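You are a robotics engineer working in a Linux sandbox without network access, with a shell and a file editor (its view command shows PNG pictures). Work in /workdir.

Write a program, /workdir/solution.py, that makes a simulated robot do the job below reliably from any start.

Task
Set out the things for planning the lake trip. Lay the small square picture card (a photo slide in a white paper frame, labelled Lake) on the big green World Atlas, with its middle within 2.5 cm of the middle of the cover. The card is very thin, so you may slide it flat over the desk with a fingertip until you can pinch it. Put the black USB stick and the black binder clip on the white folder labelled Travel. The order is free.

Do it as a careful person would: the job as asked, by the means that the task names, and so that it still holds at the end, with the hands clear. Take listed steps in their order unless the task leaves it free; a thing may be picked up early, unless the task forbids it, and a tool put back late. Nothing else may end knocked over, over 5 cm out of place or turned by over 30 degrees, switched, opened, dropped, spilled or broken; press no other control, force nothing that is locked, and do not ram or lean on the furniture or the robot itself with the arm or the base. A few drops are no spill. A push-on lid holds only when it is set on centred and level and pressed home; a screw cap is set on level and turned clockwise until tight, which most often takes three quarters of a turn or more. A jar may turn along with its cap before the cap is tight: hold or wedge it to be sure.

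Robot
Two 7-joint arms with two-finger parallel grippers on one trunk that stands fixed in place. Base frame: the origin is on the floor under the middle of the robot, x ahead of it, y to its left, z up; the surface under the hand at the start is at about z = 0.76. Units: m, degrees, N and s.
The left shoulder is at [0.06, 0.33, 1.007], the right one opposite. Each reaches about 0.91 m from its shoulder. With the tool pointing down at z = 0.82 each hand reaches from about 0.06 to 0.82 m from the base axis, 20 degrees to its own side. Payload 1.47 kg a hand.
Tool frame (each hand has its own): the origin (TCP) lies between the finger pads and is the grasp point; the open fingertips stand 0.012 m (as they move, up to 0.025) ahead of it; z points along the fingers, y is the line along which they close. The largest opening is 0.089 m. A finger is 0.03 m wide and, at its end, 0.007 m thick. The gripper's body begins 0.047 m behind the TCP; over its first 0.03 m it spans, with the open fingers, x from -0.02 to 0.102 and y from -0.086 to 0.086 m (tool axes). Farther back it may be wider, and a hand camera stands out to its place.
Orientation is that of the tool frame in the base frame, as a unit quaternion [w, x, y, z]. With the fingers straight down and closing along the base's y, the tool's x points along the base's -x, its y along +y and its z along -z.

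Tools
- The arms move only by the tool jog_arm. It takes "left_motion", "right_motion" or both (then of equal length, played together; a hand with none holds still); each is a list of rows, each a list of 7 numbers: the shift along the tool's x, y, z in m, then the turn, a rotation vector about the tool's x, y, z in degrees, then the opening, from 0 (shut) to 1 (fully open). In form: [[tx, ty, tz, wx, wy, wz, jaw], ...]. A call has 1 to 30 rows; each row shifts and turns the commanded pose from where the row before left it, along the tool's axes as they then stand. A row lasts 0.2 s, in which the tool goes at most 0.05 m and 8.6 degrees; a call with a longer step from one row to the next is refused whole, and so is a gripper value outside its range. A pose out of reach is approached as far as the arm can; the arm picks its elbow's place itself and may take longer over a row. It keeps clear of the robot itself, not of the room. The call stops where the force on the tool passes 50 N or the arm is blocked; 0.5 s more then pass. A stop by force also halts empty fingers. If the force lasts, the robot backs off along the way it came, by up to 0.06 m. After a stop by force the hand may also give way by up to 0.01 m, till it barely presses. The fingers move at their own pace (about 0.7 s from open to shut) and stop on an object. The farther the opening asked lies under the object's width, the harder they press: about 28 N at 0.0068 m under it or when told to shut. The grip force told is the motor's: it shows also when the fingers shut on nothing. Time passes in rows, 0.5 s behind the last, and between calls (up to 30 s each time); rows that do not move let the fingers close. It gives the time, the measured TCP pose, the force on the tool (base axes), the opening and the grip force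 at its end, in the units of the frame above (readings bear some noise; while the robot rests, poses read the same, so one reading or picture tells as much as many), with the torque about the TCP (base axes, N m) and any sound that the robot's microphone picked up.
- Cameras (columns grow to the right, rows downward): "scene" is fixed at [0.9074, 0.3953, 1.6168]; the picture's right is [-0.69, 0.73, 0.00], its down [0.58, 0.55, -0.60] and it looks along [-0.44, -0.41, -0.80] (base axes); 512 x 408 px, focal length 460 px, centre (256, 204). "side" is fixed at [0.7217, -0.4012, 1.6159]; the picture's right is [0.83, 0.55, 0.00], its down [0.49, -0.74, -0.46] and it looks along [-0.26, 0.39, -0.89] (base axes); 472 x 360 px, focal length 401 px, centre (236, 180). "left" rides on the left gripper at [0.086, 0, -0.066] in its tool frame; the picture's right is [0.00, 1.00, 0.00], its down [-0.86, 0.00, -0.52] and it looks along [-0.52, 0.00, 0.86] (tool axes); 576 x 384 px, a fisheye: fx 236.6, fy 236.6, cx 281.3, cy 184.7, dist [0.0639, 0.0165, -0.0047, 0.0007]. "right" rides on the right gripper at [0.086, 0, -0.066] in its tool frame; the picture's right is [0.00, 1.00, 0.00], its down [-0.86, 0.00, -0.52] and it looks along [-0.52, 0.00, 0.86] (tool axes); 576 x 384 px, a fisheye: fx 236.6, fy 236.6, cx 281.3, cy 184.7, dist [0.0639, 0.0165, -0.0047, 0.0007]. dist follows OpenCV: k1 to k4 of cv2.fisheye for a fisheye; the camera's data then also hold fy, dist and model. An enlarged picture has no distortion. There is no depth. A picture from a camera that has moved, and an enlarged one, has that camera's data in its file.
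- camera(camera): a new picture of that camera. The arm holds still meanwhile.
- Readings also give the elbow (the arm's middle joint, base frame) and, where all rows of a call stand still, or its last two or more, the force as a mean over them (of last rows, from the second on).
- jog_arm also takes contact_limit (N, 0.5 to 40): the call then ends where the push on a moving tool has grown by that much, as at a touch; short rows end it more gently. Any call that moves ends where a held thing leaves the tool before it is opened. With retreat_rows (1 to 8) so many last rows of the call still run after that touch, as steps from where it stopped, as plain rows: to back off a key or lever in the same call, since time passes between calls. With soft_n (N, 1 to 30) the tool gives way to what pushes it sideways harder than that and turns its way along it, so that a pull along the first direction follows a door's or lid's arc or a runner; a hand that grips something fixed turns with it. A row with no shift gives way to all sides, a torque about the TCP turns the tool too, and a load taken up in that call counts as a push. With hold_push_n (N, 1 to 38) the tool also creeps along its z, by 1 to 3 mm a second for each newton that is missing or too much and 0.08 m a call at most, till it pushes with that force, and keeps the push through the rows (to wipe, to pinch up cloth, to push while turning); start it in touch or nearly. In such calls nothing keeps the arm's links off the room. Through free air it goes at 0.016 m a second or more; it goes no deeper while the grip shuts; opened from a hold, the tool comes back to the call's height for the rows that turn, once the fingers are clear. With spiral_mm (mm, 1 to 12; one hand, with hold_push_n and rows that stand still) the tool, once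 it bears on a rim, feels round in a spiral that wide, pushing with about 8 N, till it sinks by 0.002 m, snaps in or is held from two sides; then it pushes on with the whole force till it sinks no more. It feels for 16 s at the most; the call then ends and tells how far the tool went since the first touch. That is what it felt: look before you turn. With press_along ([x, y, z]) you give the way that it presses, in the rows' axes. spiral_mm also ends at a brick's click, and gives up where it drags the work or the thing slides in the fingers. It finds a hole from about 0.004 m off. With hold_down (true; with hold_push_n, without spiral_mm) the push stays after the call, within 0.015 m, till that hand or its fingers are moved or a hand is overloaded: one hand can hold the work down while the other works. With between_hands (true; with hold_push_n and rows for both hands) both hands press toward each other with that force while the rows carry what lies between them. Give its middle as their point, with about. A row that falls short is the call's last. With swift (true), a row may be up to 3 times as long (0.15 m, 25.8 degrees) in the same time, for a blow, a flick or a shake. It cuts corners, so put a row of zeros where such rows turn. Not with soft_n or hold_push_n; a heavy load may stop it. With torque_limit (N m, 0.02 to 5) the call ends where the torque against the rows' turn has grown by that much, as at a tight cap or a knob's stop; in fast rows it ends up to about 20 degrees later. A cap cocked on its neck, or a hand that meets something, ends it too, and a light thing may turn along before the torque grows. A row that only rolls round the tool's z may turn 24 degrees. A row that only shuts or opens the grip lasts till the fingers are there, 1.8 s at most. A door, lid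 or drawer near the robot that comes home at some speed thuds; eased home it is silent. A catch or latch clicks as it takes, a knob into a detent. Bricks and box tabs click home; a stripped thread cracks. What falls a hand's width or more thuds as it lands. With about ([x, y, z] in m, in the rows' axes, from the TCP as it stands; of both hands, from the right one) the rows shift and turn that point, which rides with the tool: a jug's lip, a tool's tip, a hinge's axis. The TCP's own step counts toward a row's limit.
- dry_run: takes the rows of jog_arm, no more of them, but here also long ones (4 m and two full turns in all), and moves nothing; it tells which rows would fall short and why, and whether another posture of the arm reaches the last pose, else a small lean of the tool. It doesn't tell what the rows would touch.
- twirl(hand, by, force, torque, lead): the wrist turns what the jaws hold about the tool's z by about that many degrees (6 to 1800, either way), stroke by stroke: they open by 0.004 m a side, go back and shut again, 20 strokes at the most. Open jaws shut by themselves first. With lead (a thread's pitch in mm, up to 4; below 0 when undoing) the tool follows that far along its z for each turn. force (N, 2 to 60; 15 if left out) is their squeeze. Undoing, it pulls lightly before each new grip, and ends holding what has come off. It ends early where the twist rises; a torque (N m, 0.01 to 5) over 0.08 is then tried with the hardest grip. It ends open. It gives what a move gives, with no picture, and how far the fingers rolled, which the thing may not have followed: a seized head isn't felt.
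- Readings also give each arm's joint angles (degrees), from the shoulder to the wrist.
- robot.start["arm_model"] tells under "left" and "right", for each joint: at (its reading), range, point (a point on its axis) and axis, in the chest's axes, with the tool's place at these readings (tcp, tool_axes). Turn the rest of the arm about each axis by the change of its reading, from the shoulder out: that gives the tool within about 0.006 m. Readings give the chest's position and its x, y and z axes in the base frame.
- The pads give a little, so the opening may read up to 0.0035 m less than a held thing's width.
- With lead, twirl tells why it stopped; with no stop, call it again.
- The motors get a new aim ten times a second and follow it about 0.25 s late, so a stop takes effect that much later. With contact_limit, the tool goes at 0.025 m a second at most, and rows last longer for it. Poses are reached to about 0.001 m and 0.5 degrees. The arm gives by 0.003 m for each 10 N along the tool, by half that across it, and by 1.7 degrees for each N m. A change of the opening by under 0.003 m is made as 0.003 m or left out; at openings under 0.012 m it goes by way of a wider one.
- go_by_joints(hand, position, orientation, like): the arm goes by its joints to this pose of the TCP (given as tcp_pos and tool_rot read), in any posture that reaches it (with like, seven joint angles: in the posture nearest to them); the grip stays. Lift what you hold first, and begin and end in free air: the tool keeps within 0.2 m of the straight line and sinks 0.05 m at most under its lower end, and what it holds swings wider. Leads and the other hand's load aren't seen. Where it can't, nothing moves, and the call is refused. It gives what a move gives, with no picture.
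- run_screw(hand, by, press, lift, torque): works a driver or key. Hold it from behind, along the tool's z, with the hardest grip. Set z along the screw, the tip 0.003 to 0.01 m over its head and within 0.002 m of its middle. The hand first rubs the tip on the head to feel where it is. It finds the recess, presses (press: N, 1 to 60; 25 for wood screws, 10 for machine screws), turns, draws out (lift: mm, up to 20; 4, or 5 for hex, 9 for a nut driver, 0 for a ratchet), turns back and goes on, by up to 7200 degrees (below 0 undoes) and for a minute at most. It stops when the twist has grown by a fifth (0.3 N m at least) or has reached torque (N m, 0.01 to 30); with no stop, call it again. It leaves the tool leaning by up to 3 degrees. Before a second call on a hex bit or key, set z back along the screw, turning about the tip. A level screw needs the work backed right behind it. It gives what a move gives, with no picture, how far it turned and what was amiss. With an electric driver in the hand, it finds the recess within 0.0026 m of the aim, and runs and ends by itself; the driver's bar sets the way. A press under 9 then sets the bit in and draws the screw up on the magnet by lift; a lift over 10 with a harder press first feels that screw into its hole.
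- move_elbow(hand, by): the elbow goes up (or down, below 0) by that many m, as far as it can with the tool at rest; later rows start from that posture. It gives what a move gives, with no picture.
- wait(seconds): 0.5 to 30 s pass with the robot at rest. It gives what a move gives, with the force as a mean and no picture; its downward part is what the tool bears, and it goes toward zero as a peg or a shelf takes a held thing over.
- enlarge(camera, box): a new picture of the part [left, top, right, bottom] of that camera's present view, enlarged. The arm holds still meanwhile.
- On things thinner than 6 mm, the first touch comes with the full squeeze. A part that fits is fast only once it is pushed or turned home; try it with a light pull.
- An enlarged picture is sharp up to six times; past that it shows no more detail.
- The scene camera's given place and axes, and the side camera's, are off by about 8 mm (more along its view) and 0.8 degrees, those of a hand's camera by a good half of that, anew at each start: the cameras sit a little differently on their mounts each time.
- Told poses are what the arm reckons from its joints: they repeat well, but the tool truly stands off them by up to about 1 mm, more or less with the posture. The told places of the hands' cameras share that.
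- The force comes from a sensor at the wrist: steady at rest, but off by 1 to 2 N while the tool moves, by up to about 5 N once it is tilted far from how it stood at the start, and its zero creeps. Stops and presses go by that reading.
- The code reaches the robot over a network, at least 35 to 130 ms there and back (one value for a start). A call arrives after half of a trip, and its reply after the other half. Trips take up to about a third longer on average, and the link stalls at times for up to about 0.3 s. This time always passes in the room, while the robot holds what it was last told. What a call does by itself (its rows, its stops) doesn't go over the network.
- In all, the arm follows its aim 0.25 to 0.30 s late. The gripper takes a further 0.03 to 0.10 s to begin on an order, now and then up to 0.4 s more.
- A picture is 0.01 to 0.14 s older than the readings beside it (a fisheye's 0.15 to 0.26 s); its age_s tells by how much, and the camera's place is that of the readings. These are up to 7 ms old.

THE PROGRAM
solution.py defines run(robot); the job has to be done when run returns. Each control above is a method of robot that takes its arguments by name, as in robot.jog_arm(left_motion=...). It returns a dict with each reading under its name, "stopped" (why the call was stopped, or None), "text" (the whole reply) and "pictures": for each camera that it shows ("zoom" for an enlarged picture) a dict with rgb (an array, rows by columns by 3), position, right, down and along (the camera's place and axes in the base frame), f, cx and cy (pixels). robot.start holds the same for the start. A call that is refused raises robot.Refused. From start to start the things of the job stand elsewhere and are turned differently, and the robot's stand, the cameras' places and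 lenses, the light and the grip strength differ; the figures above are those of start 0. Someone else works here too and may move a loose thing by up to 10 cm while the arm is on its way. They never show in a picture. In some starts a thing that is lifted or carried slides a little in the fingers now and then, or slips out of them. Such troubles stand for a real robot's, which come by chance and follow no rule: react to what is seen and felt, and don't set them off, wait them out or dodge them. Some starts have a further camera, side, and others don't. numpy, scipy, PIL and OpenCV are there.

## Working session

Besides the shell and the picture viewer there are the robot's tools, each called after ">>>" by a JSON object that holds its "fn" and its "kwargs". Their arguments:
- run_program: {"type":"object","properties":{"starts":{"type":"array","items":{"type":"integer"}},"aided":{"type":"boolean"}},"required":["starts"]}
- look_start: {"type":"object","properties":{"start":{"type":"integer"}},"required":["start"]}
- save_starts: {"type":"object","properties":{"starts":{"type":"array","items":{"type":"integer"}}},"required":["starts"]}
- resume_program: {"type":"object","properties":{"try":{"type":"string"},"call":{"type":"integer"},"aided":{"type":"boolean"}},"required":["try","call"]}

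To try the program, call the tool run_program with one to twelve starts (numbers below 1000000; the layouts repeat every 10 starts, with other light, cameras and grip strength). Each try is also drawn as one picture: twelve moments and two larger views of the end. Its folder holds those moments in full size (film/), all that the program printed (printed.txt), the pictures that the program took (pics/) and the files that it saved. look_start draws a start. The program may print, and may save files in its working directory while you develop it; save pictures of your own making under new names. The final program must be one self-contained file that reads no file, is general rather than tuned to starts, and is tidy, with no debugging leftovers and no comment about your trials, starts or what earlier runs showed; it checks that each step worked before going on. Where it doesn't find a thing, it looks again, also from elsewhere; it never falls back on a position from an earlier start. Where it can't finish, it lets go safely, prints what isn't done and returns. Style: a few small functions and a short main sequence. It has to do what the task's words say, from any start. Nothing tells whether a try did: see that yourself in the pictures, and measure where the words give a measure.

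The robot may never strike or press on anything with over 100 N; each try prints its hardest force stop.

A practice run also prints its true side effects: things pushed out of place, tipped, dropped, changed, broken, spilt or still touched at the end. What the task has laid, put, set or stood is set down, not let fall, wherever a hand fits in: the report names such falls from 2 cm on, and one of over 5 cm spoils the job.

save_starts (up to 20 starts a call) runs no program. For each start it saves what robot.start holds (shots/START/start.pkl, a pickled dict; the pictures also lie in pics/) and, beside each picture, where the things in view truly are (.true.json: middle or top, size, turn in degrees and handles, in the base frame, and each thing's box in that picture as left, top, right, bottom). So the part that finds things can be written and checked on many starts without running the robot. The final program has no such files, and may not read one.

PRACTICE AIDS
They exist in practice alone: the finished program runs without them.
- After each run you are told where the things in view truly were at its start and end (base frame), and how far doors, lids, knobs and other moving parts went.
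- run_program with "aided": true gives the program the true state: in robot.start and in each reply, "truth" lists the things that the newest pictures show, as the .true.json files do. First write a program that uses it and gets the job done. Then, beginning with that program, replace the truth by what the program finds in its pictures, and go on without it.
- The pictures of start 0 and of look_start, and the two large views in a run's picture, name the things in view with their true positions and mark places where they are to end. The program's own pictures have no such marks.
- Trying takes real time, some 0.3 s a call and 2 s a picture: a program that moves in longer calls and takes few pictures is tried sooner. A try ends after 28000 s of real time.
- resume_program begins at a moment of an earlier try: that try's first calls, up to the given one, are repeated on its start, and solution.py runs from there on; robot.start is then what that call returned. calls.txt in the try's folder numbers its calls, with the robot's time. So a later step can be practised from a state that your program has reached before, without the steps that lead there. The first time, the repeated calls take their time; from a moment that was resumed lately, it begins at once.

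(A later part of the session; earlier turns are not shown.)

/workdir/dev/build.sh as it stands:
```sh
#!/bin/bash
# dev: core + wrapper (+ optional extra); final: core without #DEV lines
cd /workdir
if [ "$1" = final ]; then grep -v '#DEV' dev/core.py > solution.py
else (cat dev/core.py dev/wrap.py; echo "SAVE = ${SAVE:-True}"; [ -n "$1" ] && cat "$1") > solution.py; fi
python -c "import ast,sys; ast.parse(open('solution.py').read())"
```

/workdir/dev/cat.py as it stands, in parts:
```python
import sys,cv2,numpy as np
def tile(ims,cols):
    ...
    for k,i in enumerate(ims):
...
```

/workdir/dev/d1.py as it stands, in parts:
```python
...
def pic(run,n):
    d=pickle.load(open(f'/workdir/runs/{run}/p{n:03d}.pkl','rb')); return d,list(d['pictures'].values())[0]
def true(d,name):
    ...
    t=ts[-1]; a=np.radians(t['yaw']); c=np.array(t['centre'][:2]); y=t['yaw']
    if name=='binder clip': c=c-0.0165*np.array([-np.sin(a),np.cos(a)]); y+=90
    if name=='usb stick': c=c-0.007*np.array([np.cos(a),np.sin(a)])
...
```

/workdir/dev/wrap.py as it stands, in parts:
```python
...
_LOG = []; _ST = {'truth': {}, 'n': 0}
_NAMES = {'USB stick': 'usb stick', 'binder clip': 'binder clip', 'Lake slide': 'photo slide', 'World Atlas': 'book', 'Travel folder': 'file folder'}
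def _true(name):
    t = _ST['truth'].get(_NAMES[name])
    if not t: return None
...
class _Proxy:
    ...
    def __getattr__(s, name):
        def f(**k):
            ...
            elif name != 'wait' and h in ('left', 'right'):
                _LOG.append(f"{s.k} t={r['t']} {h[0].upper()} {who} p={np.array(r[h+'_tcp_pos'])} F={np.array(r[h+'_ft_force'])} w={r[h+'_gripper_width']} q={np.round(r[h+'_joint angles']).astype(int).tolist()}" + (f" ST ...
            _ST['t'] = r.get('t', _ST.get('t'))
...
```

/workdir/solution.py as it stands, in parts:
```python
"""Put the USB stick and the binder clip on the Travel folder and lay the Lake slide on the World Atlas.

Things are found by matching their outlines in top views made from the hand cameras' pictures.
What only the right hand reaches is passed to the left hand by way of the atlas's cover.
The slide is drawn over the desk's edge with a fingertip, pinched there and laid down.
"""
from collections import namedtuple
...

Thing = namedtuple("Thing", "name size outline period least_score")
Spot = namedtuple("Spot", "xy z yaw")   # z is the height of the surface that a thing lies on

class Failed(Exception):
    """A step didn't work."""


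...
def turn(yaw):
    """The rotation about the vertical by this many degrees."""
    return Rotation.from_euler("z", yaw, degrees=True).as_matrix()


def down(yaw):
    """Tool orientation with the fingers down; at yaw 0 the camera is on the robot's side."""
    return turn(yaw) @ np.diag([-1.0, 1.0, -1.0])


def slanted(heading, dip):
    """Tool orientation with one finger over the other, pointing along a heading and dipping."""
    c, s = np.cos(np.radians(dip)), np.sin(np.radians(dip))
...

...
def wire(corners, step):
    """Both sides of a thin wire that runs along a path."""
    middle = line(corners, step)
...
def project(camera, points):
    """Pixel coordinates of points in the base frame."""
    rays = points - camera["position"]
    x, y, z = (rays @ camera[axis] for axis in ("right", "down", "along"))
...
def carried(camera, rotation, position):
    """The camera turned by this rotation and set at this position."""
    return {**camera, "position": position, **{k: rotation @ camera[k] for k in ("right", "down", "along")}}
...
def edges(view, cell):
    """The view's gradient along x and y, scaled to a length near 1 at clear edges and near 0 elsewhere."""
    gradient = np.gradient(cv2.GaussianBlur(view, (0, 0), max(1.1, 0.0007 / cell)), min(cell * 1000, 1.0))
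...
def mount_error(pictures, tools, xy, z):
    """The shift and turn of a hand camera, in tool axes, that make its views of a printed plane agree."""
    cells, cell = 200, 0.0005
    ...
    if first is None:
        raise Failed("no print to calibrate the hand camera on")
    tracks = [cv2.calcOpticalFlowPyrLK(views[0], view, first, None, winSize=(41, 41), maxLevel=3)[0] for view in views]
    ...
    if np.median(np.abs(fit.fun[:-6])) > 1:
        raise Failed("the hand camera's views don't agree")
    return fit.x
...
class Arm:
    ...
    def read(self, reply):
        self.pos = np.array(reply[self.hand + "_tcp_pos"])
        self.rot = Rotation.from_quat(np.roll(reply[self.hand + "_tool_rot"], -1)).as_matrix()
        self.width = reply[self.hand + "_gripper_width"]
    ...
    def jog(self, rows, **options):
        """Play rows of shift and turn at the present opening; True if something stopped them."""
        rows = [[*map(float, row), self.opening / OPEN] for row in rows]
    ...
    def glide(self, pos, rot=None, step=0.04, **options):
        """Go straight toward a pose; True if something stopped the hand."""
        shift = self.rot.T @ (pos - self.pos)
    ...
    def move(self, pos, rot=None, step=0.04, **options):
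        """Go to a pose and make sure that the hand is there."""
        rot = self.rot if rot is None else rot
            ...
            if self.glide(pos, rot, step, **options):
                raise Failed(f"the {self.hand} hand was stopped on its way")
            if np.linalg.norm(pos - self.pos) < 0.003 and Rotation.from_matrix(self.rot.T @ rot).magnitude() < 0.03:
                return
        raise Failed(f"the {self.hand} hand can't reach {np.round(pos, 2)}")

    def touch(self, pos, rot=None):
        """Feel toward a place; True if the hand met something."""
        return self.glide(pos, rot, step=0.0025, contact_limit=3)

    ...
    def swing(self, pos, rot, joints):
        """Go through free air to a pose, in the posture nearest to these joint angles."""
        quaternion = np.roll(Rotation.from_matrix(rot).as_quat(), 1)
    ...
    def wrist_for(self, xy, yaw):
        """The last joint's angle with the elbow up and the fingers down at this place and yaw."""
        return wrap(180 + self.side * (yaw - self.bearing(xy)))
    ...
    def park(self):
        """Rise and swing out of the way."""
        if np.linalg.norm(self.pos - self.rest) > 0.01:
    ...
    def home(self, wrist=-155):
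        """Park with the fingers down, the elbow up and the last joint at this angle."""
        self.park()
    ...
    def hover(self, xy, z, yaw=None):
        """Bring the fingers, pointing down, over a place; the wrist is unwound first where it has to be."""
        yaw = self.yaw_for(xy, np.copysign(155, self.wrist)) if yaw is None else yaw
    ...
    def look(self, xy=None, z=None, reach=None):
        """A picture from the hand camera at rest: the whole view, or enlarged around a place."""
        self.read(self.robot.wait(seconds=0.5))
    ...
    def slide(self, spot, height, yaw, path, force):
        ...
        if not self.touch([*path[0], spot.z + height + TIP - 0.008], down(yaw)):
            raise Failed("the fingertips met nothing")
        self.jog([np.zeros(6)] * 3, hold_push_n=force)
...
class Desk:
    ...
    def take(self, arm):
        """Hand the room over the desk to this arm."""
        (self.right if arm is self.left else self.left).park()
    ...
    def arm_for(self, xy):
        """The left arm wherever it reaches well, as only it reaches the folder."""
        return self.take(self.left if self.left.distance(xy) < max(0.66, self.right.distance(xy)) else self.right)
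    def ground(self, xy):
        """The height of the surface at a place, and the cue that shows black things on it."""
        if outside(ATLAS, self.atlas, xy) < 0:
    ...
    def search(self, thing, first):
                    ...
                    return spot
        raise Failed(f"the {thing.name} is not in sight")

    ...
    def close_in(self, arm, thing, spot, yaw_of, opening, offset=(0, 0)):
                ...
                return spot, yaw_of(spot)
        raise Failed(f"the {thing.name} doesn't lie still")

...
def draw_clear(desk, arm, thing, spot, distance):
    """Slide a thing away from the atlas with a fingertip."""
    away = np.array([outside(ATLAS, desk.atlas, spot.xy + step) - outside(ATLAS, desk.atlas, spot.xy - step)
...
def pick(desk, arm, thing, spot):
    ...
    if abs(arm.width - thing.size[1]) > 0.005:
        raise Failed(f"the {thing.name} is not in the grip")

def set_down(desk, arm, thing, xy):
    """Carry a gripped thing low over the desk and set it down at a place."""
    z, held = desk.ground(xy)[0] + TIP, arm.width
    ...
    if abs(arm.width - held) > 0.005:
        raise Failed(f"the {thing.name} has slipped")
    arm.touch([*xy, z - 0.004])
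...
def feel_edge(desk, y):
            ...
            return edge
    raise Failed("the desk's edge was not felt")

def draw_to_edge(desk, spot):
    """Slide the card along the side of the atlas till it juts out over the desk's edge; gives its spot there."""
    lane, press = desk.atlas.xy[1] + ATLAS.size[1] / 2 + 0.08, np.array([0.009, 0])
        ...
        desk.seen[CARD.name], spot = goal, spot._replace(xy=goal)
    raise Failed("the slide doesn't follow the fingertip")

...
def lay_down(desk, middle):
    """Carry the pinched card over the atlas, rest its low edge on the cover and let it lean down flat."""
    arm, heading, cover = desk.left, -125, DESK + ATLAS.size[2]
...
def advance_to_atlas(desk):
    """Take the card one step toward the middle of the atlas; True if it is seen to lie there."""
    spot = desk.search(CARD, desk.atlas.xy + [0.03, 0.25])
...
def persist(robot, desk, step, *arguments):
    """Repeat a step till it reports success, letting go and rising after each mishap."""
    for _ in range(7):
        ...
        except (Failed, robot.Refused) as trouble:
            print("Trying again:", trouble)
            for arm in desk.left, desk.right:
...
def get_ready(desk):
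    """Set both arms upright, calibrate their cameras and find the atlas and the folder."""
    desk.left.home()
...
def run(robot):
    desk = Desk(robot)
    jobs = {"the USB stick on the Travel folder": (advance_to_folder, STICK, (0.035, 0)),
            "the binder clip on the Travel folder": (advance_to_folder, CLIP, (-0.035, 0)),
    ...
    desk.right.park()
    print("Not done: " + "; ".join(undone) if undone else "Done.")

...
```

View /workdir/dev/v.png

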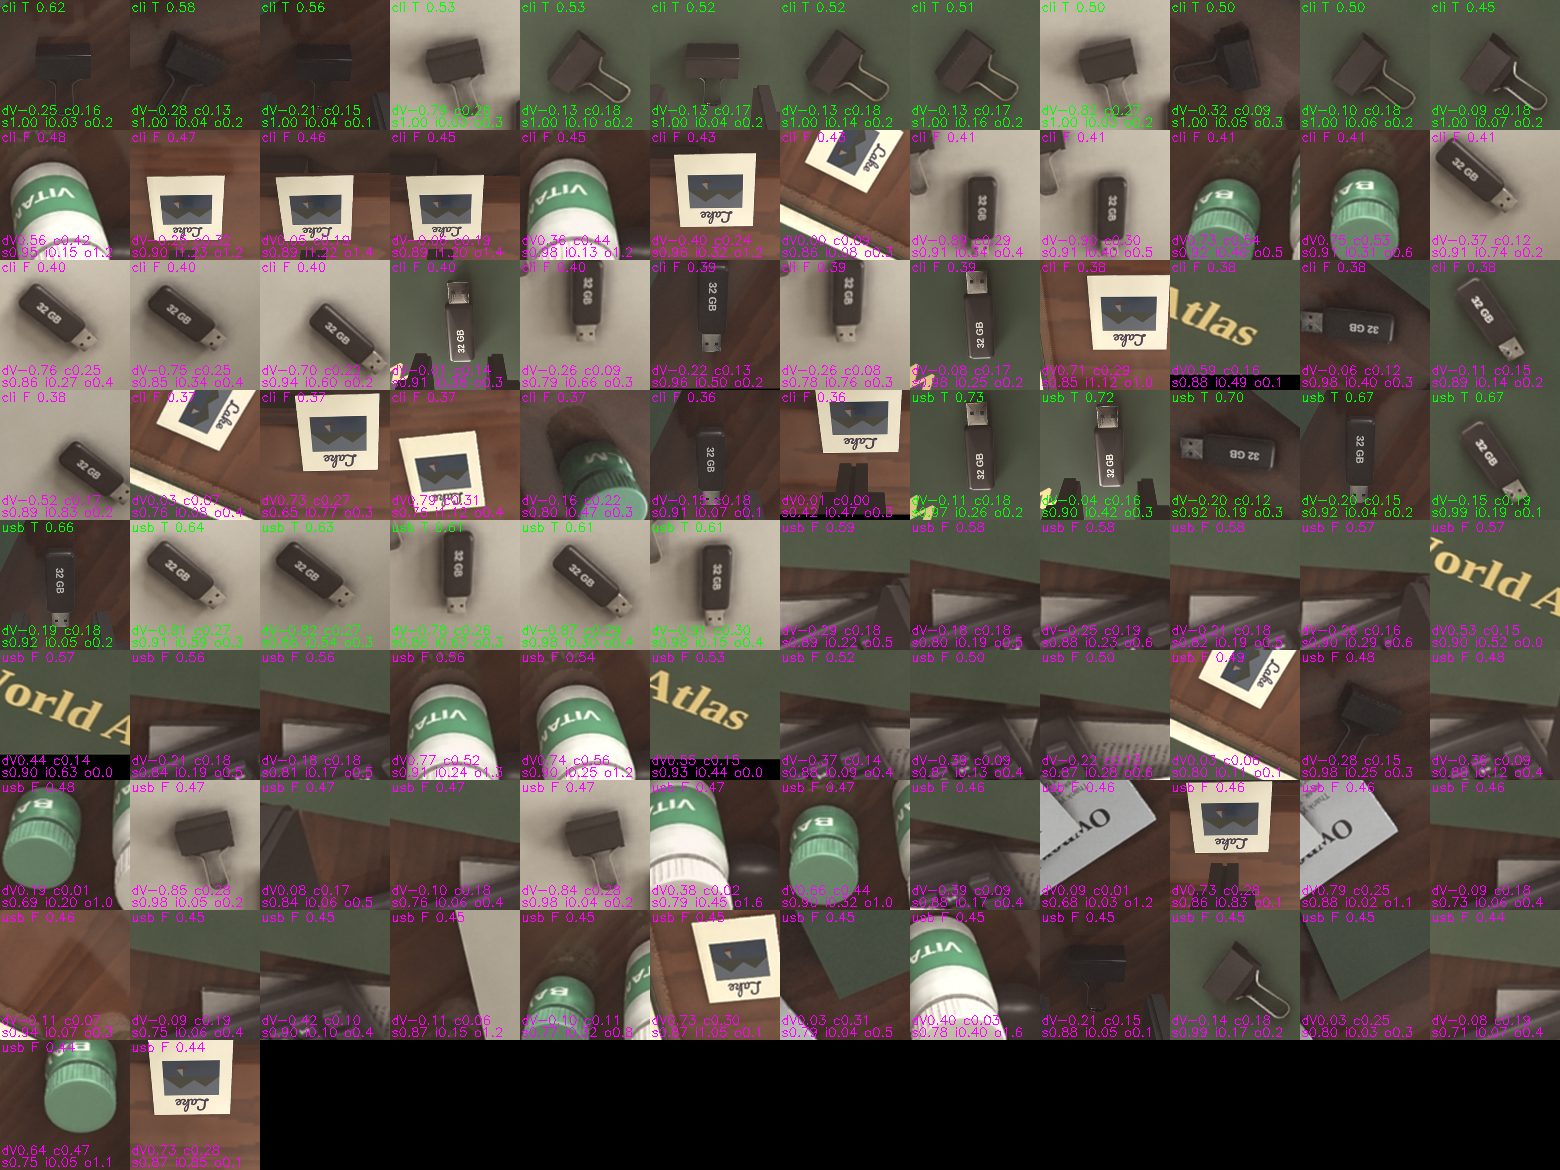

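```bash
cd /workdir; cat > dev/core.py <<'E'
"""Put the USB stick and the binder clip on the Travel folder and lay the Lake slide on the World Atlas.

Things are found by matching their outlines in top views made from the hand cameras' pictures.
What only the right hand reaches is passed to the left hand by way of the atlas's cover.
The slide is drawn over the desk's edge with a fingertip, pinched there and laid down.
"""
from collections import namedtuple

import cv2
import numpy as np
from scipy.optimize import least_squares
from scipy.spatial.transform import Rotation

DESK = 0.76             # height of the desk top
CLEAR = 0.93            # TCP height at which the hand passes over what stands on the desk
TIP = 0.025             # how far nearly shut fingertips stand ahead of the TCP
OPEN = 0.0888           # the largest opening
FINGER = 0.03, 0.0125   # a finger's width, and its thickness some way up

Thing = namedtuple("Thing", "name size outline period least_score")
Spot = namedtuple("Spot", "xy z yaw")   # z is the height of the surface that a thing lies on


class Failed(Exception):
    """A step didn't work."""


# ---------------------------------------------------------------- geometry

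def wrap(angle, period=360):
    return (angle + period / 2) % period - period / 2


def turn(yaw):
    """The rotation about the vertical by this many degrees."""
    return Rotation.from_euler("z", yaw, degrees=True).as_matrix()


def down(yaw):
    """Tool orientation with the fingers down; at yaw 0 the camera is on the robot's side."""
    return turn(yaw) @ np.diag([-1.0, 1.0, -1.0])


def slanted(heading, dip):
    """Tool orientation with one finger over the other, pointing along a heading and dipping."""
    c, s = np.cos(np.radians(dip)), np.sin(np.radians(dip))
    return turn(heading) @ np.array([[0, -s, c], [-1, 0, 0], [0, -c, -s]])


def place(spot, offsets):
    """The points at these offsets in a spot's own axes."""
    return spot.xy + offsets @ turn(spot.yaw)[:2, :2].T


def outside(thing, spot, xy):
    """How far points lie outside a rectangular thing (below 0: inside)."""
    local = (xy - spot.xy) @ turn(spot.yaw)[:2, :2]
    return np.max(np.abs(local) - np.array(thing.size[:2]) / 2, axis=-1)


def grid(count):
    """Points that fill the square from -1 to 1."""
    steps = np.linspace(-1, 1, count)
    return np.array([[x, y] for x in steps for y in steps])


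# ---------------------------------------------------------------- outlines, given in mm
# An outline is a list of parts; a part is a list of ways in which it may show, each an array of edge points.

def line(corners, step):
    """Edge points (x, y, z, nx, ny) along a path; the normal points to the path's left, into the thing."""
    rows = []
    for a, b in zip(np.array(corners[:-1], float), np.array(corners[1:], float)):
        length = np.hypot(*(b - a)[:2])
        count = max(1, round(length / step))
        normal = (a[1] - b[1]) / length, (b[0] - a[0]) / length
        rows += [[*(a + (b - a) * (i + 0.5) / count) / 1000, *normal] for i in range(count)]
    return np.array(rows)


def mirrored(corners):
    """The corners at y < 0 and then their mirror images."""
    return corners + [(x, -y, z) for x, y, z in corners[::-1]]


def rectangle(length, width, z, step):
    corners = mirrored([(-length / 2, -width / 2, z), (length / 2, -width / 2, z)])
    return line(corners + corners[:1], step)


def inverse(points):
    return points * [1, 1, 1, -1, -1]


def wire(corners, step):
    """Both sides of a thin wire that runs along a path."""
    middle = line(corners, step)
    side = np.c_[middle[:, 3:] * 0.0009, np.zeros((len(middle), 3))]
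    return np.r_[middle - side, inverse(middle + side)]


def stick_outline():
    """The origin is the middle of the body; the plug points along x."""
    corners = mirrored([(-22, -7, 6), (-20, -9.2, 6), (20.5, -9.2, 6), (22.7, -6, 6), (35.5, -6, 7)])
    return [[line(corners + corners[:1], 2.5)]]


def clip_outline():
    """The origin is the middle of the body, whose sides show by their upper or lower edge; the handles point along x."""
    upper = mirrored([(-8.8, -16, 16), (8.5, -16, 12.5)])
    lower = mirrored([(-8.8, -16, 1), (11, -16, 7)])
    handle = wire(mirrored([(15.5, -5.1, 8.7), (30, -6.3, 8.7), (34, -2.5, 8.7)]), 3)
    return [[line([rim[i - 1], rim[i]], 2) for rim in (upper, lower)] for i in range(4)] + [[handle, inverse(handle)]]


STICK = Thing("USB stick", (0.044, 0.018, 0.009), stick_outline(), 360, 0.52)
CLIP = Thing("binder clip", (0.018, 0.032, 0.017), clip_outline(), 360, 0.42)
CARD = Thing("Lake slide", (0.05, 0.05, 0.001),
             [[rectangle(50, 50, 1, 4)], [inverse(rectangle(34.7, 22.7, 1, 3))]], 180, 0.65)
ATLAS = Thing("World Atlas", (0.3, 0.3, 0.035), [[rectangle(300, 300, 35, 10)]], 90, 0.45)
FOLDER = Thing("Travel folder", (0.298, 0.232, 0.043), [[rectangle(298, 232, 43, 8)]], 180, 0.3)

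# Cues: weights on the logarithms of red, green and blue that make a thing stand out from its ground.
LESS_RED, MORE_RED, LIGHT, DARK = (-1, 1, 0), (1, -1, 0), (0, 0.3, 0), (0, -0.3, 0)


# ---------------------------------------------------------------- vision

def project(camera, points):
    """Pixel coordinates of points in the base frame."""
    rays = points - camera["position"]
    x, y, z = (rays @ camera[axis] for axis in ("right", "down", "along"))
    if camera.get("model") == "fisheye":
        radius = np.hypot(x, y) + 1e-9
        angle = np.arctan2(radius, z)
        scale = angle * np.polyval([*camera["dist"][::-1], 1], angle ** 2) / radius
    else:
        scale = 1 / np.maximum(z, 1e-6)
    return np.stack([camera["cx"] + camera["f"] * scale * x, camera["cy"] + camera["f"] * scale * y], -1)


def carried(camera, rotation, position):
    """The camera turned by this rotation and set at this position."""
    return {**camera, "position": position, **{k: rotation @ camera[k] for k in ("right", "down", "along")}}


def colours(picture, xy, z):
    """Logarithms of the colours at a table of places on a level plane; NaN where they are out of view."""
    pixels = project(picture, np.dstack([xy, np.full(xy.shape[:2], z)])).astype(np.float32)
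    image = np.log(cv2.GaussianBlur(picture["rgb"].astype(np.float32), (0, 0), 0.8) + 4)
    return cv2.remap(image, pixels, None, cv2.INTER_LINEAR, borderValue=(np.nan,) * 3)


def top_view(picture, cue, xy, z, cells, cell):
    """The cue on a level plane, `cells` cells to each side of xy; rows run along x, columns along y."""
    steps = np.arange(-cells, cells + 1) * cell
    return colours(picture, xy + np.dstack(np.meshgrid(steps, steps, indexing="ij")), z) @ np.float32(cue)


def edges(view, cell):
    """The view's gradient along x and y, scaled to a length near 1 at clear edges and near 0 elsewhere."""
    gradient = np.gradient(cv2.GaussianBlur(view, (0, 0), max(1.1, 0.0007 / cell)), min(cell * 1000, 1.0))
    return np.nan_to_num(gradient / (np.hypot(*gradient) + 0.012)).astype(np.float32)


def match(picture, cue, outline, near, reach, cell, yaws):
    """The fits of an outline within `reach` of a spot as (score up to 1, spot), the best first."""
    points = np.vstack([way for part in outline for way in part])
    cells, margin = round(reach / cell), int(np.hypot(*points[:, :2].T).max() / cell) + 2
    size = 2 * cells + 1
    layers = {level: edges(top_view(picture, cue, near.xy, near.z + level / 500, cells + margin, cell), cell)
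              for level in set(np.round(points[:, 2] * 500))}

    def support(way, axes):
        total = np.zeros((size, size), np.float32)
        corners = np.round(way[:, :2] @ axes / cell).astype(int) + margin
        for (i, j), normal, level in zip(corners, way[:, 3:] @ axes, np.round(way[:, 2] * 500)):
            for gradient, weight in zip(layers[level], normal):
                cv2.scaleAdd(gradient[i:i + size, j:j + size], weight, total, total)
        return total

    totals = np.array([sum(np.max([support(way, turn(yaw)[:2, :2].T) for way in part], axis=0) for part in outline)
                       for yaw in yaws])
    scores = totals.max(axis=0) / sum(len(part[0]) for part in outline)
    while True:
        i, j = np.unravel_index(scores.argmax(), scores.shape)
        yield scores[i, j], Spot(near.xy + (np.array([i, j]) - cells) * cell, near.z, yaws[totals[:, i, j].argmax()])
        cv2.circle(scores, (int(j), int(i)), 15, -1, -1)


def candidates(picture, cue, thing, near, reach):
    """Spots within `reach` of a spot where the picture shows the thing's outline, as (score to spare, spot)."""
    cell, step = (0.003, 1.5) if thing.size[0] > 0.1 else (0.0007, 4)
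    for score, spot in match(picture, cue, thing.outline, near, reach, cell, np.arange(0, thing.period, step)):
        if score < thing.least_score - 0.04:
            note("locate", thing.name + " (weak)", score, spot) if score > 0.3 else None  #DEV
            return
        yaws = spot.yaw + step * np.linspace(-1, 1, 9)
        score, spot = next(match(picture, cue, thing.outline, spot, 3 * cell, cell / 2, yaws))
        note("locate", thing.name, score, spot)  #DEV
        if score >= thing.least_score:
            yield score - thing.least_score, spot


def is_black(picture, cue, thing, spot):
    """True if the body at this spot is dark and stands out from an even ground."""
    half, square = np.array(thing.size[:2]) / 2, grid(9)
    ring = square[np.abs(square).max(axis=1) == 1]
    body = colours(picture, place(spot, square * (half - 0.003))[None], spot.z + 0.85 * thing.size[2])[0]
    ground = colours(picture, place(spot, ring * (half + 0.009))[None], spot.z + thing.size[2] / 2)[0]
    brighter = np.median(body.max(axis=1)) - np.median(ground.max(axis=1))
    contrast = np.median(body @ cue) - np.percentile(ground @ cue, 65)
    unevenness = max(np.ptp(np.percentile(body[:, 1], [10, 60])), np.ptp(np.percentile(ground[:, 1], [25, 70])))
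    note("black", np.round([brighter, contrast, unevenness], 2))  #DEV
    return brighter < 0.2 and 0.015 < contrast < 0.5 and unevenness < 0.6


def is_labelled(picture, spot, word):
    """True if this word stands on the label in the corner of the folder at this spot."""
    ink = cv2.putText(np.zeros((120, 400), np.uint8), word, (20, 90), cv2.FONT_HERSHEY_SIMPLEX, 3, 255, 8)
    x, y, width, height = cv2.boundingRect(ink)
    ink = cv2.resize(np.float32(ink[y:y + height, x:x + width]), (48, 12), interpolation=cv2.INTER_AREA)
    ink = cv2.GaussianBlur(np.pad(ink, 4), (0, 0), 1)
    corner = np.dstack(np.meshgrid(np.arange(-140, -45), np.arange(110, 55, -1))) / 1000
    views = [colours(picture, place(spot, sign * corner), spot.z + FOLDER.size[2]) @ np.float32(DARK) for sign in (1, -1)]
    fits = [cv2.matchTemplate(view + np.random.default_rng(0).normal(0, 0.002, view.shape).astype(np.float32), ink,
                              cv2.TM_CCOEFF_NORMED).max() for view in views if not np.isnan(view).any()]
    note("label", np.round(fits, 2))  #DEV
    return max(fits, default=0) > 0.65


def mount_error(pictures, tools, xy, z):
    """The shift and turn of a hand camera, in tool axes, that make its views of a printed plane agree."""
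    cells, cell = 200, 0.0005
    views = [top_view(picture, MORE_RED, xy, z, cells, cell) for picture in pictures]
    views = [np.uint8(np.clip(np.nan_to_num(view - np.nanmedian(view)) * 600, 0, 255)) for view in views]
    mask = cv2.circle(np.zeros_like(views[0]), (cells, cells), 120, 255, -1)
    first = cv2.goodFeaturesToTrack(cv2.GaussianBlur(views[0], (0, 0), 2), 40, 0.1, 10, mask=mask, blockSize=9)
    if first is None:
        raise Failed("there is no print to calibrate the hand camera on")
    tracks = [cv2.calcOpticalFlowPyrLK(views[0], view, first, None, winSize=(41, 41), maxLevel=3)[0] for view in views]
    seen = [np.c_[xy + (track[:, 0, ::-1] - cells) * cell, np.full(len(first), z)] for track in tracks]

    def misfit(error):
        hits = []
        for picture, tool, points in zip(pictures, tools, seen):
            rays = Rotation.from_rotvec(tool @ error[3:]).apply(points - picture["position"])
            eye = picture["position"] + tool @ error[:3]
            hits.append(eye[:2] + rays[:, :2] * (z - eye[2]) / rays[:, 2:])
        return np.r_[(hits - np.mean(hits, axis=0)).ravel() / 0.001, error[:3] / 0.006, error[3:] / 0.008]

    fit = least_squares(misfit, np.zeros(6), loss="soft_l1", x_scale=0.005)
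    note("calibrate", len(first), fit.x * 1000, np.round([np.median(np.abs(fit.fun[:-6])), np.abs(fit.fun[:-6]).max()], 2))  #DEV
    if np.median(np.abs(fit.fun[:-6])) > 0.7:
        raise Failed("the hand camera's views don't agree")
    return fit.x


# ---------------------------------------------------------------- an arm with its camera

class Arm:
    def __init__(self, robot, hand):
        self.robot, self.hand, self.side = robot, hand, 1 if hand == "left" else -1
        self.shoulder = np.array([0.06, 0.33 * self.side])
        self.rest = np.array([0.40, 0.42 * self.side, 1.03])
        self.read(robot.start)
        self.opening, self.error = OPEN, np.zeros(6)
        camera = robot.start["pictures"][hand]
        self.camera = carried(camera, self.rot.T, self.rot.T @ (camera["position"] - self.pos))

    def read(self, reply):
        self.pos = np.array(reply[self.hand + "_tcp_pos"])
        self.rot = Rotation.from_quat(np.roll(reply[self.hand + "_tool_rot"], -1)).as_matrix()
        self.width = reply[self.hand + "_gripper_width"]
        self.wrist = reply[self.hand + "_joint angles"][6]
        return reply

    def jog(self, rows, **options):
        """Play rows of shift and turn at the present opening; True if something stopped them."""
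        rows = [[*map(float, row), self.opening / OPEN] for row in rows]
        return any(self.read(self.robot.jog_arm(**{self.hand + "_motion": rows[i:i + 30]}, **options))["stopped"]
                   for i in range(0, len(rows), 30))

    def grip(self, opening):
        self.opening = min(opening, OPEN)
        self.jog([np.zeros(6)])

    def glide(self, pos, rot=None, step=0.04, **options):
        """Go straight toward a pose; True if something stopped the hand."""
        shift = self.rot.T @ (pos - self.pos)
        spin = np.zeros(3) if rot is None else Rotation.from_matrix(self.rot.T @ rot).as_rotvec(degrees=True)
        count = int(max(np.linalg.norm(shift) / step, np.linalg.norm(spin) / 8)) + 1
        return self.jog([[*Rotation.from_rotvec(-spin * i / count, degrees=True).apply(shift / count), *spin / count]
                         for i in range(count)], **options)

    def move(self, pos, rot, step=0.04, **options):
        """Go to a pose and make sure that the hand is there."""
        for _ in range(3):
            if self.glide(pos, rot, step, **options):
                raise Failed(f"the {self.hand} hand was stopped on its way")
            if np.linalg.norm(pos - self.pos) < 0.004 and Rotation.from_matrix(self.rot.T @ rot).magnitude() < 0.03:
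                return
        raise Failed(f"the {self.hand} hand can't reach {np.round(pos, 2)}")

    def touch(self, pos, rot=None):
        """Feel toward a place; True if the hand met something."""
        return self.glide(pos, rot, step=0.0025, contact_limit=3)

    def lift(self, z, step=0.04):
        if z > self.pos[2] + 0.0015:
            self.glide([*self.pos[:2], z], step=step)

    def swing(self, pos, rot, joints):
        """Go through free air to a pose, in the posture nearest to these joint angles."""
        quaternion = np.roll(Rotation.from_matrix(rot).as_quat(), 1)
        self.read(self.robot.go_by_joints(hand=self.hand, position=[float(v) for v in pos],
                                          orientation=quaternion.tolist(), like=[float(v) for v in joints]))

    def distance(self, xy):
        return np.linalg.norm(xy - self.shoulder)

    def bearing(self, xy):
        return np.degrees(np.arctan2(*(xy[:2] - self.shoulder)[::-1]))

    def wrist_for(self, xy, yaw):
        """The last joint's angle with the elbow up and the fingers down at this place and yaw."""
        return wrap(180 + self.side * (yaw - self.bearing(xy)))

    def yaw_for(self, xy, wrist=None):
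        """The yaw at which the last joint has this angle; by default a near one with the camera toward the robot."""
        wrist = np.copysign(150, self.wrist - 45) if wrist is None else wrist
        return self.bearing(xy) + self.side * (wrist - 180)

    def park(self):
        """Rise and swing out of the way."""
        if np.linalg.norm(self.pos - self.rest) > 0.01:
            self.lift(CLEAR)
            self.glide(self.rest, turn(self.bearing(self.rest) - self.bearing(self.pos)) @ self.rot)

    def home(self, wrist=-150):
        """Park with the fingers down, the elbow up and the last joint at this angle."""
        self.park()
        joints = [-self.side * self.bearing(self.rest), -25, 0, 130, 0, 75, wrist]
        self.swing(self.rest, down(self.yaw_for(self.rest, wrist)), joints)

    def hover(self, xy, z, yaw=None):
        """Bring the fingers, pointing down, over a place; the wrist is unwound first where it has to be."""
        yaw = self.yaw_for(xy) if yaw is None else yaw
        wrist = self.wrist_for(xy, yaw)
        if abs(wrist) > 172:
            wrist = np.copysign(172, self.wrist)
        if abs(wrist - self.wrist) > 125 or self.rot[2, 2] > -0.95:
            self.home(np.clip(wrist, -160, 160))
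        if np.linalg.norm(xy - self.pos[:2]) > 0.015 or self.rot[:, 0] @ down(yaw)[:, 0] < 0.95:
            self.lift(CLEAR)
            self.move([*xy, max(z, CLEAR)], down(yaw))
        if z < CLEAR or abs(z - self.pos[2]) > 0.005:
            self.move([*xy, z], down(yaw), **({"contact_limit": 5} if z < min(CLEAR, self.pos[2] - 0.005) else {}))

    def look(self, xy=None, z=None, reach=None):
        """A picture from the hand camera at rest: the whole view, or enlarged around a place."""
        self.read(self.robot.wait(seconds=0.5))
        if xy is None:
            picture = self.robot.camera(camera=self.hand)["pictures"][self.hand]
        else:
            camera = carried(self.camera, self.rot, self.pos + self.rot @ self.camera["position"])
            pixels = project(camera, np.array([[*xy, z] + turn(a)[:, 0] * reach for a in range(0, 360, 30)]))
            box = np.clip([pixels.min(axis=0), pixels.max(axis=0)], 0, camera["rgb"].shape[1::-1])
            picture = self.robot.enlarge(camera=self.hand, box=box.astype(int).ravel().tolist())["pictures"]["zoom"]
        rotation = Rotation.from_rotvec(self.rot @ self.error[3:]).as_matrix()
        return carried(picture, rotation, picture["position"] + self.rot @ self.error[:3])

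    def calibrate(self, xy, z):
        """Measure how the camera sits on the hand, by viewing print on a level plane from three sides."""
        self.error, pictures, tools = np.zeros(6), [], []
        for wrist, height in (-150, 0.2), (-35, 0.17), (-95, 0.135):
            self.hover(xy, z + height, self.yaw_for(xy, wrist))
            pictures.append(self.look(xy, z, 0.11))
            tools.append(self.rot)
        self.error = mount_error(pictures, tools, xy, z)

    def slide(self, path, z, force):
        """Press the shut fingertips on a thing whose top is at z and draw it along a path."""
        if not self.touch([*path[0], z + TIP - 0.008]):
            raise Failed("the fingertips met nothing")
        self.jog([np.zeros(6)] * 3, hold_push_n=force)
        for xy in path[1:]:
            if self.glide([*xy, self.pos[2]], step=0.004, hold_push_n=force):
                break
        self.lift(self.pos[2] + 0.012, step=0.003)

    def let_go(self):
        """Set down what the fingers may hold, and rise."""
        if self.opening == 0 and self.width > 0.004:
            self.touch([*self.pos[:2], DESK + TIP - 0.004])
            self.grip(self.width + 0.012)
        self.lift(CLEAR)


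# ---------------------------------------------------------------- the desk and what lies on it

class Desk:
    def __init__(self, robot):
        self.left, self.right = Arm(robot, "left"), Arm(robot, "right")
        self.atlas = self.folder = self.edge = None
        self.expected = {}

    def take(self, arm):
        """Hand the room over the desk to this arm."""
        (self.right if arm is self.left else self.left).park()
        return arm

    def arm_for(self, xy):
        """The left arm wherever it reaches well, as only it reaches the folder."""
        return self.take(self.left if self.left.distance(xy) < max(0.66, self.right.distance(xy)) else self.right)

    def ground(self, xy):
        """The height of the surface at a place, and the cue that shows black things on it."""
        if outside(ATLAS, self.atlas, xy) < 0:
            return DESK + ATLAS.size[2], MORE_RED
        if outside(FOLDER, self.folder, xy) < 0:
            return DESK + FOLDER.size[2], DARK
        return DESK, LESS_RED

    def survey(self, arm, thing, cue, places, height):
        """Find a large thing from these places in turn, and measure it from straight above."""
        self.take(arm)
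        for xy in np.array(places):
            for _ in range(2):
                arm.hover(xy - [0.03, 0], height)
                picture = arm.look()
                spot = next((spot for _, spot in candidates(picture, cue, thing, Spot(xy, DESK, 0), 0.2)
                             if thing is ATLAS or is_labelled(picture, spot, "Travel")), None)
                if not spot:
                    break
                if np.linalg.norm(spot.xy - xy) < 0.04:
                    return spot
                xy = spot.xy
        raise Failed(f"the {thing.name} is not in sight")

    def find_atlas(self):
        places = [(0.45, -0.18), (0.45, -0.35), (0.45, 0.05)]
        self.atlas = self.survey(self.right, ATLAS, LESS_RED, [self.atlas.xy] + places if self.atlas else places, 1.1)

    def find_folder(self):
        places = [(0.65, 0.22), (0.5, 0.35), (0.55, 0.1)]
        self.folder = self.survey(self.left, FOLDER, LIGHT, [self.folder.xy] + places if self.folder else places, 1.05)

    def find_title(self):
        """The middle of the gold lettering on the atlas, which the right hand is over."""
        cells, cell = 60, 0.002
        view = top_view(self.right.look(), MORE_RED, self.atlas.xy, DESK + ATLAS.size[2], cells, cell)
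        gold = np.argwhere(view >= (np.nanmedian(view) + np.nanpercentile(view, 99.5)) / 2)
        return self.atlas.xy + (np.median(gold, axis=0) - cells) * cell

    def see(self, arm, thing, xy, reach):
        """Look for a small thing around a place from where the hand is; gives its spot or None."""
        picture = arm.look(xy, self.ground(xy)[0], 1.15 * reach + 0.045)
        for z, cue in dict.fromkeys(self.ground(point) for point in [xy, *xy + grid(5) * reach]):
            for spare, spot in candidates(picture, LIGHT if thing is CARD else cue, thing, Spot(xy, z, 0), reach):
                if self.ground(spot.xy)[0] != z:
                    continue
                if thing is not CARD:
                    rivals = candidates(picture, cue, CLIP if thing is STICK else STICK, spot, 0.012)
                    if not is_black(picture, cue, thing, spot) or next(rivals, [0])[0] > spare:
                        continue
                self.expected[thing.name] = spot.xy
                return spot

    def search(self, thing, first):
        """Find a small thing: where it is expected, then all over the desk from the first place outward."""
        looks = []
        if thing.name in self.expected:
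            first = self.expected[thing.name]
            looks.append((first, 0.03, DESK + 0.17))
        places = [first] + [self.atlas.xy + [x, y] for x in (0.2, 0.0) for y in (-0.25, -0.05, 0.15, 0.35)]
        places = np.unique(places, axis=0)
        places = places[np.argsort(np.linalg.norm(places - first, axis=1))]
        looks += [(xy + shift, 0.11, DESK + height) for shift, height in ((0, 0.2), ([-0.03, 0.08], 0.24)) for xy in places]
        for xy, reach, height in looks:
            arm = self.arm_for(xy)
            arm.hover(arm.shoulder + (xy - arm.shoulder) * min(1, 0.66 / arm.distance(xy)), height)
            spot = self.see(arm, thing, xy, reach)
            if spot:
                return spot
        raise Failed(f"the {thing.name} is not in sight")

    def close_in(self, arm, thing, spot, yaw, offset=0):
        """Hover just over a thing till it is seen to lie still under the fingers; gives its spot."""
        for _ in range(4):
            arm.hover(spot.xy + offset, spot.z + 0.075, yaw)
            last, spot = spot, self.see(arm, thing, spot.xy, 0.02)
            if not spot:
                raise Failed(f"the {thing.name} is no longer under the hand")
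            if np.linalg.norm(spot.xy - last.xy) < 0.003:
                return spot
        raise Failed(f"the {thing.name} doesn't lie still")


# ---------------------------------------------------------------- the stick and the clip

def room_wanted(desk, spot, opening):
    """How much farther from the atlas a thing on the desk must lie for the open fingers to pass."""
    fingers = place(spot, grid(5) * [FINGER[0] / 2, opening / 2 + FINGER[1]])
    return 0.003 - outside(ATLAS, desk.atlas, fingers).min() if spot.z == DESK else 0


def draw_clear(desk, arm, thing, spot, distance):
    """Slide a thing away from the atlas with a fingertip."""
    steps = np.eye(2) * 0.001
    away = outside(ATLAS, desk.atlas, spot.xy + steps) - outside(ATLAS, desk.atlas, spot.xy - steps)
    desk.expected[thing.name] = goal = spot.xy + away / np.linalg.norm(away) * distance
    arm.grip(0)
    arm.slide([spot.xy, goal], spot.z + thing.size[2], 5)


def pick(arm, thing, spot, yaw):
    """Lower the open fingers around a thing and grip it; if one lands on something, they narrow and try again."""
    for opening in thing.size[1] + 0.003, 0:
        if not arm.touch([*spot.xy, spot.z + TIP + 0.0015], down(yaw)):
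            arm.grip(0)
            break
        arm.lift(arm.pos[2] + 0.002)
        arm.grip(opening)
    if abs(arm.width - thing.size[1]) > 0.005:
        raise Failed(f"the {thing.name} is not in the grip")


def set_down(desk, arm, thing, xy):
    """Carry a gripped thing low over the desk and set it down at a place."""
    z, held = desk.ground(xy)[0] + TIP, arm.width
    height = max(z, arm.pos[2]) + 0.016
    try:
        arm.move([*arm.pos[:2], height], arm.rot, step=0.015)
        arm.move([*xy, height], down(arm.yaw_for(xy)), step=0.025)
    finally:
        desk.expected[thing.name] = arm.pos[:2]
    if abs(arm.width - held) > 0.005:
        raise Failed(f"the {thing.name} has slipped")
    arm.touch([*xy, z - 0.004])
    arm.grip(held + 0.016)
    arm.lift(CLEAR)


def advance_to_folder(desk, thing, offset):
    """Take a thing one step toward its place on the folder; True if it is seen to lie on the folder."""
    spot = desk.search(thing, desk.atlas.xy + [0.2, -0.05])
    if outside(FOLDER, desk.folder, spot.xy) < -0.045:
        return True
    arm, opening = desk.arm_for(spot.xy), thing.size[1] + 0.009
    easiest = 0 if spot.z == DESK else arm.yaw_for(spot.xy, -85)
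    yaw = easiest + wrap(spot.yaw - easiest, 180)
    arm.grip(opening)
    spot = desk.close_in(arm, thing, spot, yaw)
    if abs(wrap(spot.yaw - yaw, 180)) > 12:
        raise Failed(f"the {thing.name} has turned")
    if room_wanted(desk, spot, opening) > 0:
        draw_clear(desk, arm, thing, spot, room_wanted(desk, spot, opening) + 0.009)
    else:
        pick(arm, thing, spot, yaw + wrap(spot.yaw - yaw, 180))
        set_down(desk, arm, thing, desk.folder.xy + offset if arm is desk.left else desk.atlas.xy - [0.08, 0])
    return False


# ---------------------------------------------------------------- the slide

def feel_edge(desk, arm, y):
    """The x of the desk's near edge, felt with the side of the shut fingertips."""
    z = DESK + TIP - 0.007
    for x in desk.atlas.xy[0] - np.array([0.15, 0.18, 0.21]):
        arm.hover(np.array([x, y]), DESK + 0.045, 0)
        if not arm.touch([x, y, z]) and arm.touch([x + 0.15, y, z]):
            edge = arm.pos[0] + FINGER[0] / 2
            arm.glide(arm.pos - [0.01, 0, 0])
            return edge
    raise Failed("the desk's edge was not felt")


def draw_to_edge(desk, arm, spot):
    """Slide the card along the side of the atlas till it juts out over the desk's edge; gives its spot there."""
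    arm.grip(0)
    desk.edge = desk.edge or feel_edge(desk, arm, spot.xy[1] + 0.08)
    goal = np.array([desk.edge + 0.007, desk.atlas.xy[1] + ATLAS.size[1] / 2 + 0.08])
    press = np.array([0.009, 0])    # the fingertips stay over the desk
    for _ in range(4):
        spot = desk.close_in(arm, CARD, spot, 0, press)
        if np.all(np.abs(spot.xy - goal) < [0.003, 0.015]):
            return spot
        lag = [0.002 * np.sign(goal[0] - spot.xy[0]), 0]
        arm.slide(np.array([spot.xy, [max(spot.xy[0], goal[0]), goal[1]], goal + lag]) + press, DESK, 7)
        desk.expected[CARD.name], spot = goal, spot._replace(xy=goal)
    raise Failed("the slide doesn't follow the fingertip")


def pinch(desk, arm, spot):
    """Come along the desk's edge and take the jutting card by its faces; gives its middle in tool axes."""
    rot, grasp = slanted(-70, 10), np.array([desk.edge - 0.026, spot.xy[1] + 0.008, DESK + 0.009])
    beside = grasp + [-0.003, 0.05, 0]
    arm.lift(CLEAR)
    arm.grip(0.04)
    arm.swing([desk.edge + 0.04, spot.xy[1], 0.87], slanted(-65, 20), [25, 10, -7, 160, 120, 70, 100])
    arm.move(grasp + [0.02, 0.03, 0.07], slanted(-70, 25))
    arm.move(beside + [0, 0, 0.05], rot)
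    arm.move(beside, rot, contact_limit=8)
    if not arm.glide(grasp, rot, contact_limit=6):
        arm.grip(0)
        if 0.0005 < arm.width < 0.003:
            return arm.rot.T @ ([*spot.xy, DESK] - arm.pos)
        arm.grip(0.04)
    arm.glide(beside, rot, step=0.01)
    raise Failed("the slide is not in the grip")


def lay_down(desk, arm, middle):
    """Carry the pinched card over the atlas, rest its low edge on the cover and let it lean down flat."""
    heading, cover, start = -130, DESK + ATLAS.size[2], arm.pos[:2]
    rot, ahead = slanted(heading, 55), turn(heading)[:2, 0]
    xy = desk.atlas.xy - middle[0] * rot[:2, 0] - 0.008 * ahead
    way = [(arm.pos + [0, 0, 0.02], arm.rot),
           ([*start + [0.05, 0], cover + 0.045], slanted(-80, 35)),
           ([*start + [0.08, 0], cover + 0.07], slanted(-100, 50)),
           ([*xy, cover + 0.07], rot)]
    for pose in way:
        arm.glide(*pose, step=0.02)
        desk.expected[CARD.name] = (arm.pos + arm.rot @ middle)[:2]
        if arm.width < 0.0005:
            raise Failed("the slide has slipped")
    arm.touch([*arm.pos[:2], cover + 0.02])
    arm.grip(0.045)
    arm.grip(0.08)
    arm.glide(arm.pos + [*-0.05 * ahead, 0.04], step=0.015)


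def advance_to_atlas(desk):
    """Take the card one step toward the middle of the atlas; True if it is seen to lie there."""
    spot = desk.search(CARD, desk.atlas.xy + [0.03, 0.25])
    if np.linalg.norm(spot.xy - desk.atlas.xy) < 0.013:
        return True
    if spot.z == DESK:
        arm = desk.take(desk.left)
        lay_down(desk, arm, pinch(desk, arm, draw_to_edge(desk, arm, spot)))
    else:
        arm = desk.take(desk.right)
        arm.grip(0)
        spot = desk.close_in(arm, CARD, spot, arm.yaw_for(spot.xy))
        desk.expected[CARD.name] = desk.atlas.xy
        arm.slide([spot.xy, desk.atlas.xy], spot.z, 7)
    return False


# ---------------------------------------------------------------- the job

def get_ready(desk):
    """Set both arms upright, calibrate their cameras and find the atlas and the folder."""
    desk.left.home()
    desk.right.home()
    desk.find_atlas()
    title = desk.find_title()
    for arm in desk.right, desk.left:
        desk.take(arm).calibrate(title, DESK + ATLAS.size[2])
    desk.find_folder()
    desk.find_atlas()
    return True


def look_over(desk):
    """Measure the atlas and the folder anew."""
    desk.find_atlas()
    desk.find_folder()
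    return True


def persist(robot, desk, step, *arguments):
    """Repeat a step till it reports success, letting go and rising after each mishap."""
    for _ in range(7):
        try:
            if step(desk, *arguments):
                return True
        except (Failed, robot.Refused) as trouble:
            print("Trying again:", trouble)
            desk.left.let_go()
            desk.right.let_go()
    return False


def run(robot):
    desk = Desk(robot)
    jobs = {"the USB stick on the Travel folder": (advance_to_folder, STICK, [0, 0.04]),
            "the binder clip on the Travel folder": (advance_to_folder, CLIP, [0, -0.04]),
            "the Lake slide on the World Atlas": (advance_to_atlas,)}
    undone = list(jobs)
    for prepare in get_ready, look_over:    # the second round checks that all still holds, and mends it
        if not persist(robot, desk, prepare):
            break
        undone = [name for name, job in jobs.items() if not persist(robot, desk, *job)]
    desk.left.park()
    desk.right.park()
    print("Not done: " + "; ".join(undone) if undone else "Done.")
E
sed -i "s/t = _ST\['truth'\].get(_NAMES\[name\])/name = name.replace(' (weak)', ''); t = _ST['truth'].get(_NAMES[name])/" dev/wrap.py
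dev/build.sh; cd dev; cat > d5.py <<'E'
# replay the small-thing finder of the built solution on saved pictures
import sys,glob,pickle,numpy as np,cv2,time
sys.path.insert(0,'/workdir'); sys.path.insert(0,'/workdir/dev')
import solution as S
from d1 import true,crop,tile
from multiprocessing import Pool
class A:
    def look(s,*a): return s.c
def ev(f):
    d=pickle.load(open(f,'rb'))
    if 'zoom' not in d['pictures'] or 'see' not in d.get('who','see') : return []
    a=A(); a.c=c=d['pictures']['zoom']; D=S.Desk.__new__(S.Desk); D.expected={}
    b=true(d,'book')
    if not b: return []
    D.atlas=b._replace(z=0.76); D.folder=S.Spot(b.xy+[0.23,0.422],0.76,58)
    xy=(c['position']+c['along']*(0.78-c['position'][2])/c['along'][2])[:2]; out=[]
    reach=0.11 if c['position'][2]>1.01 else 0.03
    for th,n in((S.STICK,'usb stick'),(S.CLIP,'binder clip'),(S.CARD,'photo slide')):
        S._LOG.clear(); t0=time.time(); sp=D.see(a,th,xy,reach); t=true(d,n)
        vis=t is not None and np.abs(t.xy-xy).max()<reach-0.005
        hit=sp is not None and t is not None and np.linalg.norm(sp.xy-t.xy)<0.016
        kind='hit' if hit else 'FALSE' if sp else 'MISS' if vis else 'none'
        out.append((f,th.name,kind,list(S._LOG),time.time()-t0,crop(c,[*(sp or t).xy,(sp or t).z],0.05,200) if kind in('FALSE','MISS') else None))
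    return out
if __name__=='__main__':
    cv2.setNumThreads(1)
    fs=sorted(f for g in sys.argv[1:] for f in glob.glob('/workdir/runs/'+g))
    R=sum(Pool(2).map(ev,fs),[]); pickle.dump(R,open('/tmp/R5.pkl','wb'))
    from collections import Counter
    print(Counter((r[1],r[2]) for r in R),'slowest',max(r[4] for r in R))
    bad=[r for r in R if r[2] in('FALSE','MISS')]
    for r in bad[:25]: print(r[0][14:],r[1],r[2],[l.replace('   LOC pic0 ','').split(' xy')[0].strip() for l in r[3]][:8])
    if bad: cv2.imwrite('v.png',tile([r[5][...,::-1] for r in bad[:40]],8))
E
time python d5.py '012_start0/p*.pkl' '010_*/*_hi.pkl' '010_*/*_lo.pkl'; python - <<'E'
import sys; sys.path.insert(0,'/workdir')
import solution as S, numpy as np
from vis0 import load
for s in range(20,30):
    S._LOG.clear(); d,c=load(s,'L2')
    for _,sp in S.candidates(c,S.LIGHT,S.FOLDER,S.Spot(np.array([0.65,0.22]),0.76,0),0.2): S.is_labelled(c,sp,'Travel')
    print([l.split('score=')[-1].split(' xy')[0].strip() for l in S._LOG][:10])
E
```

```text
Counter({('Lake slide', 'none'): 80, ('USB stick', 'none'): 58, ('binder clip', 'none'): 58, ('binder clip', 'hit'): 32, ('USB stick', 'hit'): 32, ('Lake slide', 'hit'): 10}) slowest 4.9715352058410645
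['0.54', 'label [ 0.88 -0.03]', '0.37', 'label [ 0.01 -0.04]', '0.36', 'label [0.05 0.16]', '0.40', 'label [0.16 0.13]', '0.30', 'label [0.08 0.25]']
['0.50', 'label [ 0.92 -0.02]', '0.40', 'label [0.14 0.11]', '0.37', 'label [0.1  0.04]', '0.34', 'label [0.27 0.12]', '0.33', 'label [0.33 0.16]']
['0.51', 'label [ 0.88 -0.05]', '0.37', 'label [0.02 0.11]', '0.36', 'label [0.05 0.12]', '0.40', 'label [0.16 0.12]', '0.31', 'label [0.38 0.21]']
['0.52', 'label [ 0.87 -0.01]', '0.36', 'label [0.05 0.07]', '0.37', 'label [0.04 0.16]', '0.38', 'label [0.12 0.09]', '0.33', 'label [0.43 0.17]']
['0.59', 'label [ 0.86 -0.02]', '0.38', 'label [0.14 0.11]', '0.40', 'label [0.25 0.15]', '0.36', 'label [0.13 0.18]', '0.32', 'label [0.39 0.19]']
['0.50', 'label [ 0.89 -0.02]', '0.37', 'label [0.03 0.13]', '0.37', 'label [0.03 0.11]', '0.37', 'label [0.12 0.13]', '0.31', 'label [0.38 0.15]']
['0.52', 'label [ 0.89 -0.07]', '0.42', 'label [0.03 0.16]', '0.37', 'label [0.02 0.42]', '0.35', 'label [-0.01 -0.03]', '0.33', 'label [0.24 0.28]']
['0.51', 'label [0.89 0.01]', '0.39', 'label [0.17 0.12]', '0.37', 'label [0.06 0.08]', '0.35', 'label [0.19 0.12]', '0.31', 'label [0.15 0.42]']
['0.61', 'label [ 0.85 -0.05]', '0.40', 'label [0.11 0.11]', '0.36', 'label [-0.    0.17]', '0.36', 'label [0.09 0.14]', '0.33', 'label [0.09 0.44]']
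['0.64', 'label [ 0.89 -0.03]', '0.39', 'label [0.13 0.11]', '0.37', 'label [0.03 0.09]', '0.32', 'label [0.15 0.1 ]', '0.30', '0.27']
real	1m47.936s
user	3m6.128s
sys	0m10.750s
```

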